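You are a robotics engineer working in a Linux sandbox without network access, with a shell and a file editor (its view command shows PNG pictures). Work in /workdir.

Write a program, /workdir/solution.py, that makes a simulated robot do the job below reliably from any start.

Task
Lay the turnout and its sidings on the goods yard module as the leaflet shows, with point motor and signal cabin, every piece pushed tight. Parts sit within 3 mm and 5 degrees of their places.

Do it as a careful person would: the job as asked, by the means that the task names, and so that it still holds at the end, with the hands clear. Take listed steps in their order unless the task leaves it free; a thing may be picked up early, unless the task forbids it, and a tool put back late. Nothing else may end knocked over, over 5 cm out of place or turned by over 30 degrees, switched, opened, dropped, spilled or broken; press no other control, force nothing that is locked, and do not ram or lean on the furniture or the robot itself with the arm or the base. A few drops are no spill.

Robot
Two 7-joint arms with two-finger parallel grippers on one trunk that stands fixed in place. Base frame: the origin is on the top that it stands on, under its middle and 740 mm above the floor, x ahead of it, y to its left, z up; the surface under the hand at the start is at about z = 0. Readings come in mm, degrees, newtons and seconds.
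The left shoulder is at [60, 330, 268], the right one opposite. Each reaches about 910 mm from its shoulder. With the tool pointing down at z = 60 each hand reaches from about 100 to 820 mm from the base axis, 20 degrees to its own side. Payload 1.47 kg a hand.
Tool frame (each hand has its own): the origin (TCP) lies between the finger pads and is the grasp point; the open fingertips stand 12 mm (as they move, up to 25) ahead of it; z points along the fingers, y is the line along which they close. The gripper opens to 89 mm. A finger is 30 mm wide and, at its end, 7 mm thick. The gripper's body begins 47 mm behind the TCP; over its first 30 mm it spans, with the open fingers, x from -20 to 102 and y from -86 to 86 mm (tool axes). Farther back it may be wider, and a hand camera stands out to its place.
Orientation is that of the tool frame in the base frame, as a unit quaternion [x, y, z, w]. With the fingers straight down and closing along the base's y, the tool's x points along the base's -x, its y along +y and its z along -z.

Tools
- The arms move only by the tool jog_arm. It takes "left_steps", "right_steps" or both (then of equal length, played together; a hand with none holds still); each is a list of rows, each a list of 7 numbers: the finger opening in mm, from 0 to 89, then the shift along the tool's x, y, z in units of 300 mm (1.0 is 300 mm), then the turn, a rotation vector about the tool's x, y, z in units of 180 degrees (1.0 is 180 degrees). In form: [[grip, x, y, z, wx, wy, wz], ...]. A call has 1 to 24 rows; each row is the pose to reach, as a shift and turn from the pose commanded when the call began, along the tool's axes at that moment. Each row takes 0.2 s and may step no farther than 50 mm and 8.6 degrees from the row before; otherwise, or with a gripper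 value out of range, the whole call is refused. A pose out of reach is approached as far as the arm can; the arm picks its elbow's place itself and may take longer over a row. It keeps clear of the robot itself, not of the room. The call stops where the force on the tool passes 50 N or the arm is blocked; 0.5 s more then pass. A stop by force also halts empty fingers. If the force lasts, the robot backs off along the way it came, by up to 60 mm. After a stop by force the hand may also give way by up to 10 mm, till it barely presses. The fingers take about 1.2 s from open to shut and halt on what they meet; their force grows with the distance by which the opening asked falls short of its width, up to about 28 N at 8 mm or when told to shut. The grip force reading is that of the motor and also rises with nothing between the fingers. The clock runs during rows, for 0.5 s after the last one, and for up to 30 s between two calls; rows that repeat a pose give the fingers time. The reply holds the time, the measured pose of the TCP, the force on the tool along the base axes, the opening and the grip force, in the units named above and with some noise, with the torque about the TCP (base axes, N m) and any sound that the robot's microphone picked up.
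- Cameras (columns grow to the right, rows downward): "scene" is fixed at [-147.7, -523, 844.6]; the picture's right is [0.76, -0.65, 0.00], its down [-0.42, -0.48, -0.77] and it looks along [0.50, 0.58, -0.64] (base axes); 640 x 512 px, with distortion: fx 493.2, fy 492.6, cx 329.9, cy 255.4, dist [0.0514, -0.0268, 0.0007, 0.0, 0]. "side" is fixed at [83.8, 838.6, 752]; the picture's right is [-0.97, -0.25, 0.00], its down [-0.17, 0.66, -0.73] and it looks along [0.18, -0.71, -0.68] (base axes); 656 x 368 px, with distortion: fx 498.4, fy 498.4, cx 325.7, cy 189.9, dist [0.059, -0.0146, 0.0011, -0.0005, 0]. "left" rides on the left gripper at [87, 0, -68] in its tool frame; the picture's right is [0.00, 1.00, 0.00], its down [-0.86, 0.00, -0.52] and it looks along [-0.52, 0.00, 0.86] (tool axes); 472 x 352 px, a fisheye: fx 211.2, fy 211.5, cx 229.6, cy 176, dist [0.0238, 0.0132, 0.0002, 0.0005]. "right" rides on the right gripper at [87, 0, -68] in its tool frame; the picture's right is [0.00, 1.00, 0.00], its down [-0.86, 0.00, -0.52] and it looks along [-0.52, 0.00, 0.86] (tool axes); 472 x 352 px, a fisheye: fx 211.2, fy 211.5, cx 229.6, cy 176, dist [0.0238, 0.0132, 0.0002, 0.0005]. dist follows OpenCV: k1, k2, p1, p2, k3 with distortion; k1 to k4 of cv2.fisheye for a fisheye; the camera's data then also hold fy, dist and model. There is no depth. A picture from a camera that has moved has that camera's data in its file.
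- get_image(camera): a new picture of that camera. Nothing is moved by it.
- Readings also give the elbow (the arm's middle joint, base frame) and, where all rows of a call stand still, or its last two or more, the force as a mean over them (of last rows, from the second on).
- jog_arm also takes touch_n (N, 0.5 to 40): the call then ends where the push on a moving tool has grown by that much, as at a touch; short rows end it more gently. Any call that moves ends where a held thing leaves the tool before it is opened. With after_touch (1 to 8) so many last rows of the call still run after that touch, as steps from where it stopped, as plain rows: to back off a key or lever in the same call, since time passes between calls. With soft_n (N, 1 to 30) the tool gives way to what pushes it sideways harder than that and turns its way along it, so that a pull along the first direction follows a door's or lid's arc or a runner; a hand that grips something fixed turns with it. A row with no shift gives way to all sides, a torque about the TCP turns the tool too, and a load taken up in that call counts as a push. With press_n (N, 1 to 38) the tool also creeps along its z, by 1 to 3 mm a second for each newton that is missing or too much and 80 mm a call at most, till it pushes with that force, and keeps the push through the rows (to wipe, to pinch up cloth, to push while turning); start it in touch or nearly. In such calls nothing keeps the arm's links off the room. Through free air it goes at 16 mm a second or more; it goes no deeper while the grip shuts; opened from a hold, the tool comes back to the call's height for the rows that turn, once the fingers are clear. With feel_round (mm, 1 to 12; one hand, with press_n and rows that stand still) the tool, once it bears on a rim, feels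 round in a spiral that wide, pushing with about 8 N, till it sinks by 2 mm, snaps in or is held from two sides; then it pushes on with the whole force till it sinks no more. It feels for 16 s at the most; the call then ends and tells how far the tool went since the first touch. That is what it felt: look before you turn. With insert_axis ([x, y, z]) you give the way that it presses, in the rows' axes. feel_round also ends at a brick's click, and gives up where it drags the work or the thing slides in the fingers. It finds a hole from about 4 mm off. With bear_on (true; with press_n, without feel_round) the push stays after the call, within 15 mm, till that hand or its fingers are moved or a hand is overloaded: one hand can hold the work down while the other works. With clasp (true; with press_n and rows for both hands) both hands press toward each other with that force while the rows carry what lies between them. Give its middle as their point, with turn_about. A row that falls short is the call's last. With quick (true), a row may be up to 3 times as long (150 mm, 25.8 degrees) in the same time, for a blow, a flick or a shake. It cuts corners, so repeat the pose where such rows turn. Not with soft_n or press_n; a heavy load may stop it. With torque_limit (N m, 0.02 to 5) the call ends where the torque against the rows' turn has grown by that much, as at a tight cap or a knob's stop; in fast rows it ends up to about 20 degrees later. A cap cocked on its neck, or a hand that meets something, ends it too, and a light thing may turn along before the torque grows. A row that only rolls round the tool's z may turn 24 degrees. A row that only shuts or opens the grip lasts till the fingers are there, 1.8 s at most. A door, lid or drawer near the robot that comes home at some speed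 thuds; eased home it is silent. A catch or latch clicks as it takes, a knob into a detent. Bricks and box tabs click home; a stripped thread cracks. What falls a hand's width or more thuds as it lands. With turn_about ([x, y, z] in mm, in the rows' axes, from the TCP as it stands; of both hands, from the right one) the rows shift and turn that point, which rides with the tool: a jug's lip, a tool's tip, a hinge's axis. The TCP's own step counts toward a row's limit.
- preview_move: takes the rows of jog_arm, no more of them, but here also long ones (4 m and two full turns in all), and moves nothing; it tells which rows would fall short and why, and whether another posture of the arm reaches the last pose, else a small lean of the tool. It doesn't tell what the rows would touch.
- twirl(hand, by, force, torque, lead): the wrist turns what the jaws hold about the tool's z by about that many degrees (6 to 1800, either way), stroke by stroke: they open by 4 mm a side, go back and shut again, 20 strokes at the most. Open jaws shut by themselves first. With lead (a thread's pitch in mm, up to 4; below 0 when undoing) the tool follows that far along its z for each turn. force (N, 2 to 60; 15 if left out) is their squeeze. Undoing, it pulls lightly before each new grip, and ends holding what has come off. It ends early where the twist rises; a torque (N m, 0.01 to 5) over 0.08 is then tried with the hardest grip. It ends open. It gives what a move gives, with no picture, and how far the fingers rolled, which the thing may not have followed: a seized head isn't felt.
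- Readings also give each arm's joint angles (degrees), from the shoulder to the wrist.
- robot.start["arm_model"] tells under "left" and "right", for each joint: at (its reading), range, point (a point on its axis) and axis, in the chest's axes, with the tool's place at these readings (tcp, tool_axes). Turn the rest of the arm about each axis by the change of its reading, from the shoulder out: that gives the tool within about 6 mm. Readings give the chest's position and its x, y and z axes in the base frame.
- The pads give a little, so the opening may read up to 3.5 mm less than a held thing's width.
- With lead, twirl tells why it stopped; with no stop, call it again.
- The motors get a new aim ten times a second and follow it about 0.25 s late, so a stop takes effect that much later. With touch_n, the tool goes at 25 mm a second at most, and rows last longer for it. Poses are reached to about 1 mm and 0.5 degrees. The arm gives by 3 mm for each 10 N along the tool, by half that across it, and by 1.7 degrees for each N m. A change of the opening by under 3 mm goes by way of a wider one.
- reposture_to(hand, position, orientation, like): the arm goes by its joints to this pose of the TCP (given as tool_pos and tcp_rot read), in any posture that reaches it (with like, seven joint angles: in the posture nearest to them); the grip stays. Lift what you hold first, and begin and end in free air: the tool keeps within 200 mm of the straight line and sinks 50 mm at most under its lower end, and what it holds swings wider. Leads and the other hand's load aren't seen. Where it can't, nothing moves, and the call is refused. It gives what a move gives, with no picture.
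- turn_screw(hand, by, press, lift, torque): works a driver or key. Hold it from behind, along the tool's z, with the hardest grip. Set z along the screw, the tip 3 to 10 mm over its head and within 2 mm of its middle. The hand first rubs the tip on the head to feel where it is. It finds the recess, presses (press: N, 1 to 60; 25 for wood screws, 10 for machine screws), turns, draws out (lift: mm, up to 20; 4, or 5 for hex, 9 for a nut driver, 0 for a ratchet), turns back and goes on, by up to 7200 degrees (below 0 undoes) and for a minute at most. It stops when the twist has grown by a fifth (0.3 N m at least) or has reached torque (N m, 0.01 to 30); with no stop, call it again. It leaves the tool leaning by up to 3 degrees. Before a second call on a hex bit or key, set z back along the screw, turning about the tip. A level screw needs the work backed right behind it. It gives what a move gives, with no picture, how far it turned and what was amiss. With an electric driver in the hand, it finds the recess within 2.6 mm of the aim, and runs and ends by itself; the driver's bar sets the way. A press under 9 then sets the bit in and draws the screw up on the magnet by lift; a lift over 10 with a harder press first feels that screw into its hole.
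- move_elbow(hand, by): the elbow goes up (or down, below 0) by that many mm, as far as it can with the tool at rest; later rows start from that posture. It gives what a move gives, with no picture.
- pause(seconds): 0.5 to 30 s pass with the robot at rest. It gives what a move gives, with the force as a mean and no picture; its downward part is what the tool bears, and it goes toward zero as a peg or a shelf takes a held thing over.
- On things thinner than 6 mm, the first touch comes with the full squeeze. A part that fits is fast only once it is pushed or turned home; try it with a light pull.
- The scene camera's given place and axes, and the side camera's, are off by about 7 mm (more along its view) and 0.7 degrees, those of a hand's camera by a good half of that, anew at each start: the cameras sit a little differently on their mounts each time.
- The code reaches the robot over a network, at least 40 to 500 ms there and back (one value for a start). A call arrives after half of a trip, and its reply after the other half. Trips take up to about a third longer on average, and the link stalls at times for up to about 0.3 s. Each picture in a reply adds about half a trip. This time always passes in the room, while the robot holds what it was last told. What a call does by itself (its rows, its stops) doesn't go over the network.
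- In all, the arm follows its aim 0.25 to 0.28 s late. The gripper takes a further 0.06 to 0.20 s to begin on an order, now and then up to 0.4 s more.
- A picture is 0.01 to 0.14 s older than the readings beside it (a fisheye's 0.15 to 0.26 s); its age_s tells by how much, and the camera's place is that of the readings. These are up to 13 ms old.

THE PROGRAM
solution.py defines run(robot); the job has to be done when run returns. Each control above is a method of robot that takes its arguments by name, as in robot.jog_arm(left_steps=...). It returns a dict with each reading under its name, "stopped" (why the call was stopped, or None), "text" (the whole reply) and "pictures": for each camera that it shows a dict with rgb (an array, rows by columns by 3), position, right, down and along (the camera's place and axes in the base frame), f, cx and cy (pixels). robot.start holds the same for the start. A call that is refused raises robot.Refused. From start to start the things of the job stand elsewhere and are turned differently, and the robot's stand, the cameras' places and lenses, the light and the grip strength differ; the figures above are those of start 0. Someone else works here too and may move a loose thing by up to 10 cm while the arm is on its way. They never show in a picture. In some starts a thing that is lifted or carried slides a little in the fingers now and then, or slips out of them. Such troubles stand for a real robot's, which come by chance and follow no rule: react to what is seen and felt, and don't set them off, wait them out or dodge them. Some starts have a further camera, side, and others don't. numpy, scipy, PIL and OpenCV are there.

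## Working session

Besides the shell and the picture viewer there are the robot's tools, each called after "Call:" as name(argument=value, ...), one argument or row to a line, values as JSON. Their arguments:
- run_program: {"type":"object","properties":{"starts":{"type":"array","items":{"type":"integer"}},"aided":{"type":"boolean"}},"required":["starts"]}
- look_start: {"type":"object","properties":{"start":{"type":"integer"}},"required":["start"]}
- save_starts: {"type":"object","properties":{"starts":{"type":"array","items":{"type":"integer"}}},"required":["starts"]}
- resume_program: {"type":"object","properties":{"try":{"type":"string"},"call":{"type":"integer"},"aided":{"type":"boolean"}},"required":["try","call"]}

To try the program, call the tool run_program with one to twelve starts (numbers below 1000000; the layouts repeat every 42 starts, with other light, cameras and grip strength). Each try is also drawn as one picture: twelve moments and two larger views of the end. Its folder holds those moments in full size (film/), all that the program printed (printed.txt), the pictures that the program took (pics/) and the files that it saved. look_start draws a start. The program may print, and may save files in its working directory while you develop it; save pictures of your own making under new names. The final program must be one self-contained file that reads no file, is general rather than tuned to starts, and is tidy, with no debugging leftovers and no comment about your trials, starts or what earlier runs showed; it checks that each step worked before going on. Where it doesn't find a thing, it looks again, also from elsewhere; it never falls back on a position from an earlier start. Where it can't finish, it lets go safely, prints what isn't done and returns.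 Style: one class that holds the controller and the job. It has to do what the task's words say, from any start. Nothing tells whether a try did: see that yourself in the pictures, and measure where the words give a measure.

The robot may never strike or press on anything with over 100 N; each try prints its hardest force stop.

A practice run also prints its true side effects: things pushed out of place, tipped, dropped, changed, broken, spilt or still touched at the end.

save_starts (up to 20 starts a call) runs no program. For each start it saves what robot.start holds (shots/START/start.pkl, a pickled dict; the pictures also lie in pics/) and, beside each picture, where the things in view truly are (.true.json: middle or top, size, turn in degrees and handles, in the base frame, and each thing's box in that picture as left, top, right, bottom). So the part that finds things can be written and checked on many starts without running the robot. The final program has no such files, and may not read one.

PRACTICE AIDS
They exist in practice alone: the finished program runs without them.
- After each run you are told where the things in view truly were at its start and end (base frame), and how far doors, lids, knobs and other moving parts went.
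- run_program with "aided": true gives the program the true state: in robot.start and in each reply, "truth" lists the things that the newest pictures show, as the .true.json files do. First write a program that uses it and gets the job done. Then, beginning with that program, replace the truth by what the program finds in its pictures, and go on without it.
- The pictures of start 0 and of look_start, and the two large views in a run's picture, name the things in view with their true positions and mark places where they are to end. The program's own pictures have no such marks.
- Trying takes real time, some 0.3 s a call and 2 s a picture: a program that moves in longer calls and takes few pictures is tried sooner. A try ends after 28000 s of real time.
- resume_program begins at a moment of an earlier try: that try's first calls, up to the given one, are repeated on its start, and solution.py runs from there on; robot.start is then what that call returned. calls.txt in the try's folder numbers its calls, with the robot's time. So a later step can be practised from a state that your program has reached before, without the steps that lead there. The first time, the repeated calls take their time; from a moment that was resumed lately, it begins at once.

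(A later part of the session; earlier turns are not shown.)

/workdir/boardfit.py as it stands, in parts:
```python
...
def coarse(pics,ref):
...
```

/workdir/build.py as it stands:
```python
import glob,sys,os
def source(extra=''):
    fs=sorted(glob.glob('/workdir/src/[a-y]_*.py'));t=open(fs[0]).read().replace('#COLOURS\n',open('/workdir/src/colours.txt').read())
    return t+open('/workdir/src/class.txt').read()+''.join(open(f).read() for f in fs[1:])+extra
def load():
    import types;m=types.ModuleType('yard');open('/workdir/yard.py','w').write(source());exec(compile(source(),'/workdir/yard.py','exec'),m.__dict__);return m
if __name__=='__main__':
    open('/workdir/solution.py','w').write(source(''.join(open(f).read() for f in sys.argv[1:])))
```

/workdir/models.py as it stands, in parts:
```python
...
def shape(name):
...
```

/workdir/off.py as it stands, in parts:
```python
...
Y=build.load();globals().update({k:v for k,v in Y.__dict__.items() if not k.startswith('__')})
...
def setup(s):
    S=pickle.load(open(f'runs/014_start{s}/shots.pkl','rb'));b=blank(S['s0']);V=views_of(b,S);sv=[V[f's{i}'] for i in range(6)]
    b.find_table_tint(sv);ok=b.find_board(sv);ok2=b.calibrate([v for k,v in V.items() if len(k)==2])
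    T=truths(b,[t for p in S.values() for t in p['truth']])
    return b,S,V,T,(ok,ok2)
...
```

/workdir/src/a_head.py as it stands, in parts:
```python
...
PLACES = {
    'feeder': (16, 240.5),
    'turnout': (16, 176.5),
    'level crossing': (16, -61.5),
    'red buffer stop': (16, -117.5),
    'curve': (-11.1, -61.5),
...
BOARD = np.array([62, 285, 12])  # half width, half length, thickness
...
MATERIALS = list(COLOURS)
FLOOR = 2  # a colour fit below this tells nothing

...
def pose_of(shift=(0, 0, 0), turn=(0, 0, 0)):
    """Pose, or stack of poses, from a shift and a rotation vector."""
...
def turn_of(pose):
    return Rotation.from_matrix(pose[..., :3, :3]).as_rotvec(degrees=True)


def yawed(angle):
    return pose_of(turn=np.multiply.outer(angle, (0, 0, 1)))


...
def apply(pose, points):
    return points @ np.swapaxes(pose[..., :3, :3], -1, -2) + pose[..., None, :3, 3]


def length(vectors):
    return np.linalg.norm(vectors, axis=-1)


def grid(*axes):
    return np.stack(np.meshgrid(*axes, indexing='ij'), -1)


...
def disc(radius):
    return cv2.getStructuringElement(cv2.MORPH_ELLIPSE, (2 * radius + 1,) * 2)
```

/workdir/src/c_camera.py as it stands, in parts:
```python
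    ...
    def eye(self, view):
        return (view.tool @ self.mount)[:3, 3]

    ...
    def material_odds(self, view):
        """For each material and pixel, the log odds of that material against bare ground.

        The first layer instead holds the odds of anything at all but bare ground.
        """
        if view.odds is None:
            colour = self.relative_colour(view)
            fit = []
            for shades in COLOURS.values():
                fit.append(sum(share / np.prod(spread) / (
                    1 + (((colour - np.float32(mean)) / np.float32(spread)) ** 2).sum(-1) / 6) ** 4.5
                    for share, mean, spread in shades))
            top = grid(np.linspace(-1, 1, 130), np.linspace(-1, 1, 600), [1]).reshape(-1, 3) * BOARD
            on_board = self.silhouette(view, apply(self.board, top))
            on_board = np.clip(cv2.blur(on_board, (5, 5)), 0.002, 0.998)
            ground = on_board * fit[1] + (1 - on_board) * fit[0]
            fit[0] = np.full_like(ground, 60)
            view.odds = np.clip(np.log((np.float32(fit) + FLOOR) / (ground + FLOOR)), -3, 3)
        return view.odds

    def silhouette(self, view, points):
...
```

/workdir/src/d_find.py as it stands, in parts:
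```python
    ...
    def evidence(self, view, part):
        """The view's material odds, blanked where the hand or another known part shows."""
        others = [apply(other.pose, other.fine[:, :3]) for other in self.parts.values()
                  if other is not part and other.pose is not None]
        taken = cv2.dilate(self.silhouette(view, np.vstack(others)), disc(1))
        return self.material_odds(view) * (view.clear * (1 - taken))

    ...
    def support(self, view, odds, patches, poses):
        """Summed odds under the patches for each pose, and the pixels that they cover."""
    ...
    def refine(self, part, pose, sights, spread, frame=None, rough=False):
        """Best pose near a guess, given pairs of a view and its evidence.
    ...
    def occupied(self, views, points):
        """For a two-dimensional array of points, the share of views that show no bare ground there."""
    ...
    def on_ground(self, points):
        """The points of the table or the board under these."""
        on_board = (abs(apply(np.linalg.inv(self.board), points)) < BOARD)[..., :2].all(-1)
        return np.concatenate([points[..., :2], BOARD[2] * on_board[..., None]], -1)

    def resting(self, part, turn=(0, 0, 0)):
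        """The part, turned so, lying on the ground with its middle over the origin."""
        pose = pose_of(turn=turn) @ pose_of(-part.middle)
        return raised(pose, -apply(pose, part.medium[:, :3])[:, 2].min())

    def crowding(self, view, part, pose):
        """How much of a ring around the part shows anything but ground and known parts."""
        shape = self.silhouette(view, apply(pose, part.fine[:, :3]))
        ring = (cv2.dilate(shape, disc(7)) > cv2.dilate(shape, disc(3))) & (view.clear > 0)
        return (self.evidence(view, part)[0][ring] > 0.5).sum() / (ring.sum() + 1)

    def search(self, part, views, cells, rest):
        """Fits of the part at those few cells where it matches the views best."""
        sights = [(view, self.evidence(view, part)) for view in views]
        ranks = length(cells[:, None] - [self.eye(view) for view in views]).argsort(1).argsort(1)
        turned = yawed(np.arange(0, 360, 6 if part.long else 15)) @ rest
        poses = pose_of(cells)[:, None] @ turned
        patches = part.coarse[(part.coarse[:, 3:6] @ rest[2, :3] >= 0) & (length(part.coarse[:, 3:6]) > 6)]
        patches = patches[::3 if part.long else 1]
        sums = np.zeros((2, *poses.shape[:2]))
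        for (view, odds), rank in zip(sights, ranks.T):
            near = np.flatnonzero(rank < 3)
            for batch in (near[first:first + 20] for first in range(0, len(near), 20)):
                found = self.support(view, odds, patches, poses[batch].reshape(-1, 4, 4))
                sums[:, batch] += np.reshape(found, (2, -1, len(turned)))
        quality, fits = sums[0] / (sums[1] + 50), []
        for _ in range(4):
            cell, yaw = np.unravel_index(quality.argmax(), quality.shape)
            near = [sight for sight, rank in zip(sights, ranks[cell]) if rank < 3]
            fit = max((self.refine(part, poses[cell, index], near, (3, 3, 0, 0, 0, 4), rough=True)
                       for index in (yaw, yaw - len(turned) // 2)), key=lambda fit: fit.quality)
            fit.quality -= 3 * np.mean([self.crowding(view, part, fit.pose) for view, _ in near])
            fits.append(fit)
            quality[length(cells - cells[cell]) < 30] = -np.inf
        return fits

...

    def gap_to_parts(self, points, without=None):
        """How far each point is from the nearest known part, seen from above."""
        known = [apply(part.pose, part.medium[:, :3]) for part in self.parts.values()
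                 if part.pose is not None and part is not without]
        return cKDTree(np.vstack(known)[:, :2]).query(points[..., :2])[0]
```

```bash
cd /workdir && python - <<'E'
p='src/c_camera.py';t=open(p).read()
t=t.replace("/ (ground + FLOOR)), -3, 3)\n","/ (ground + FLOOR)), -3, 3)\n            view.odds[[MATERIALS.index(material) for material in TELLTALES]] *= 3\n")
open(p,'w').write(t)
p='src/a_head.py';t=open(p).read()
t=t.replace("FLOOR = 2  #","TELLTALES = ['brass', 'green', 'red', 'yellow', 'rod']  # small, so they count threefold\nFLOOR = 3  #")
open(p,'w').write(t)
p='src/d_find.py';t=open(p).read()
t=t.replace("cv2.dilate(shape, disc(7)) > cv2.dilate(shape, disc(3))","cv2.dilate(shape, disc(6)) > cv2.dilate(shape, disc(2))")
a=t.index("    def search");b=t.index("    def gap_to_parts")
t=t[:a]+'''    def search(self, part, views, cells, blobs, rest):
        """Best fit of the part with its middle on one of the cells, which lie in numbered blobs."""
        sights = [(view, self.evidence(view, part)) for view in views]
        ranks = length(cells[:, None] - [self.eye(view) for view in views]).argsort(1).argsort(1)
        turned = yawed(np.arange(0, 360, 6 if part.long else 15)) @ rest
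        poses = pose_of(cells)[:, None] @ turned
        patches = part.coarse[part.coarse[:, 3:6] @ rest[2, :3] > -1]
        patches = patches[length(patches[:, 3:6]) > 6][::3 if part.long else 1]
        sums = np.zeros((2, *poses.shape[:2]))
        for (view, odds), rank in zip(sights, ranks.T):
            near = np.flatnonzero(rank < 3)
            for batch in (near[first:first + 20] for first in range(0, len(near), 20)):
                found = self.support(view, odds, patches, poses[batch].reshape(-1, 4, 4))
                sums[:, batch] += np.reshape(found, (2, -1, len(turned)))
        quality, fits = sums[0] / (sums[1] + 50), []
        while len(fits) < 5 and quality.max() > (fits[0].quality - 1 if fits else -np.inf):
            cell, yaw = np.unravel_index(quality.argmax(), quality.shape)
            near = [sight for sight, rank in zip(sights, ranks[cell]) if rank < 3]
            fit = max((self.refine(part, poses[cell, index], near, (3, 3, 0, 0, 0, 4), rough=True)
                       for index in (yaw, yaw - len(turned) // 2)), key=lambda fit: fit.quality)
            fit.quality -= 4 * np.mean([self.crowding(view, part, fit.pose) for view, _ in near])
            fits = sorted(fits + [fit], key=lambda fit: -fit.quality)
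            quality[blobs == blobs[cell]] = -np.inf
        return fits[0]

    def find_parts(self, views, rests=((0, 0, 0),)):
        """Finds the loose parts in a survey, surest first, and maps the other things about."""
        plan = self.on_ground(grid(np.arange(20, 540, 3), np.arange(-330, 900, 3), [0])[:, :, 0])
        taken = cv2.blur(self.occupied(views, plan + (0, 0, 8)), (3, 3))
        across, along, _ = np.moveaxis(apply(np.linalg.inv(self.board), plan), -1, 0)
        for part in self.parts.values():
            part.pose = part.pose if part.seated else None
        for group in (['turnout'], ['curve'], PLACES, PLACES, PLACES):
            free = np.uint8((taken > 0.5) & (self.gap_to_parts(plan) > 4))
            depth = cv2.distanceTransform(free, cv2.DIST_L2, 3)
            ridge = ((depth > 0) & (depth > cv2.dilate(depth, disc(2)) - 0.5) & (depth < 10)
                     & (across < BOARD[0]) & (abs(along) < 400))
            blobs = cv2.connectedComponents(free)[1][ridge]
            fits = [(self.search(part, views, plan[ridge], blobs, self.resting(part, rest)), part)
                    for part in map(self.parts.get, group) if part.pose is None and ridge.any()
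                    for rest in rests]
            for fit, part in sorted(fits, key=lambda pair: -pair[0].quality):
                if (part.pose is None and fit.quality > 0.8
                        and self.gap_to_parts(apply(fit.pose, part.middle))[0] > 5):
                    part.pose = fit.pose
        self.clutter = plan[(taken > 0.65) & (self.gap_to_parts(plan) > 12)]

'''+t[b:]
t=t.replace("query(points[..., :2])[0]","query(points[..., :2], distance_upper_bound=80)[0]")
open(p,'w').write(t)
E
cat > t2.py <<'E'
from off import *
import sys
Y.FLOOR=float(sys.argv[1])
for s in (0,2,5,10,16,22):
    b,S,V,T,ok=setup(s);sv=[V[f's{i}'] for i in range(6)]
    b.parts['stub'].pose=b.board@pose_of((16,284.5,12));b.parts['stub'].seated=True
    o=b.search;L=[]
    def srch(part,*a):
        F=[o(part,*a)];n=part.name
        L.append('%s '%(n[:3])+' '.join('%.1f%s'%(f.quality,next((m[:2] for m in sorted(T,key=lambda m:b.parts[m].long) if length(apply(f.pose,part.middle)-apply(T[m],b.parts[m].middle))[0]<(15 if m==n else 60 if b.parts[m].long else 30)),'??')) for f in sorted(F,key=lambda f:-f.quality)[:3]));return F[0]
    b.search=srch
    t=time.time();b.find_parts(sv);print(s,round(time.time()-t,1),' | '.join(L));out=[]
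    for n in T:
        p=b.parts[n]
        if p.pose is None: out.append(n+' NONE');continue
        d=np.linalg.inv(T[n])@p.pose;out.append('%s %.1f %.1f %.0f'%(n[:3],*(apply(d,p.middle)[0]-p.middle)[:2],turn_of(d)[2]))
    print('    ',' | '.join(out))
E
export OMP_NUM_THREADS=1; python t2.py 3
```

```text
0 10.5 tur 2.1tu | cur 1.7cu | fee 2.4fe | lev 2.4le | red 2.7re | con 2.6co | poi 2.4po | sig 2.5si
     fee -0.1 -0.3 -0 | tur 0.5 0.3 0 | lev 0.3 -0.6 -0 | red 1.6 -0.1 1 | cur 1.0 -0.1 1 | con 2.1 -2.0 0 | poi 1.5 0.4 -0 | sig 1.0 -1.2 -1
2 9.2 tur 2.1tu | cur 1.9cu | fee 2.4fe | lev 2.4le | red 2.4re | con 2.4co | poi 2.4po | sig 2.7si
     fee 0.7 -0.1 0 | tur 2.3 1.4 0 | lev -0.1 -0.5 -1 | red 0.6 -0.1 -0 | cur 1.2 1.0 0 | con -0.4 0.6 -2 | poi -1.1 0.2 1 | sig -0.0 0.4 -179
5 12.0 tur 2.0tu | cur 2.0cu | fee 2.4fe | lev 2.4le | red 2.8re | con 3.0co | poi 2.5po | sig 2.6si
     fee 1.2 0.3 0 | tur 0.1 1.1 0 | lev -0.3 -0.3 -0 | red 0.6 -0.1 0 | cur 0.1 1.8 0 | con 0.8 0.1 -1 | poi 0.1 -0.2 0 | sig 0.2 -0.1 -0
10 10.9 tur 2.0tu | cur 2.1cu | fee 2.5fe | lev 2.3le | red 2.7re | con 2.4co | poi 2.4po | sig 2.6si
     fee 0.2 -0.2 0 | tur 0.5 0.6 0 | lev 0.3 -0.3 -2 | red 0.6 -0.4 -0 | cur -0.2 -0.0 1 | con 1.7 -1.2 3 | poi 0.1 -0.4 0 | sig 0.4 -0.3 0
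16 12.8 tur 1.9tu | cur 1.8cu | fee 2.3fe | lev 2.3le | red 2.5re | con 2.7co | poi 2.3po | sig 2.6si
     fee 1.8 -1.9 -1 | tur 1.5 -1.3 -0 | lev 0.3 -2.9 -2 | red -0.2 -0.9 1 | cur 0.5 -0.5 1 | con 1.0 -0.9 -1 | poi 1.9 -1.2 1 | sig -1.8 0.8 -1
22 9.1 tur 2.1tu | cur 2.2cu | fee 2.5fe | lev 2.4le | red 2.5re | con 2.8co | poi 2.2po | sig 2.6si
     fee 0.4 0.2 0 | tur 1.0 0.1 0 | lev 0.2 -0.3 -1 | red 1.1 0.1 -1 | cur 1.1 0.4 1 | con 1.5 0.1 0 | poi -0.7 -0.1 1 | sig -0.8 -0.4 1
```

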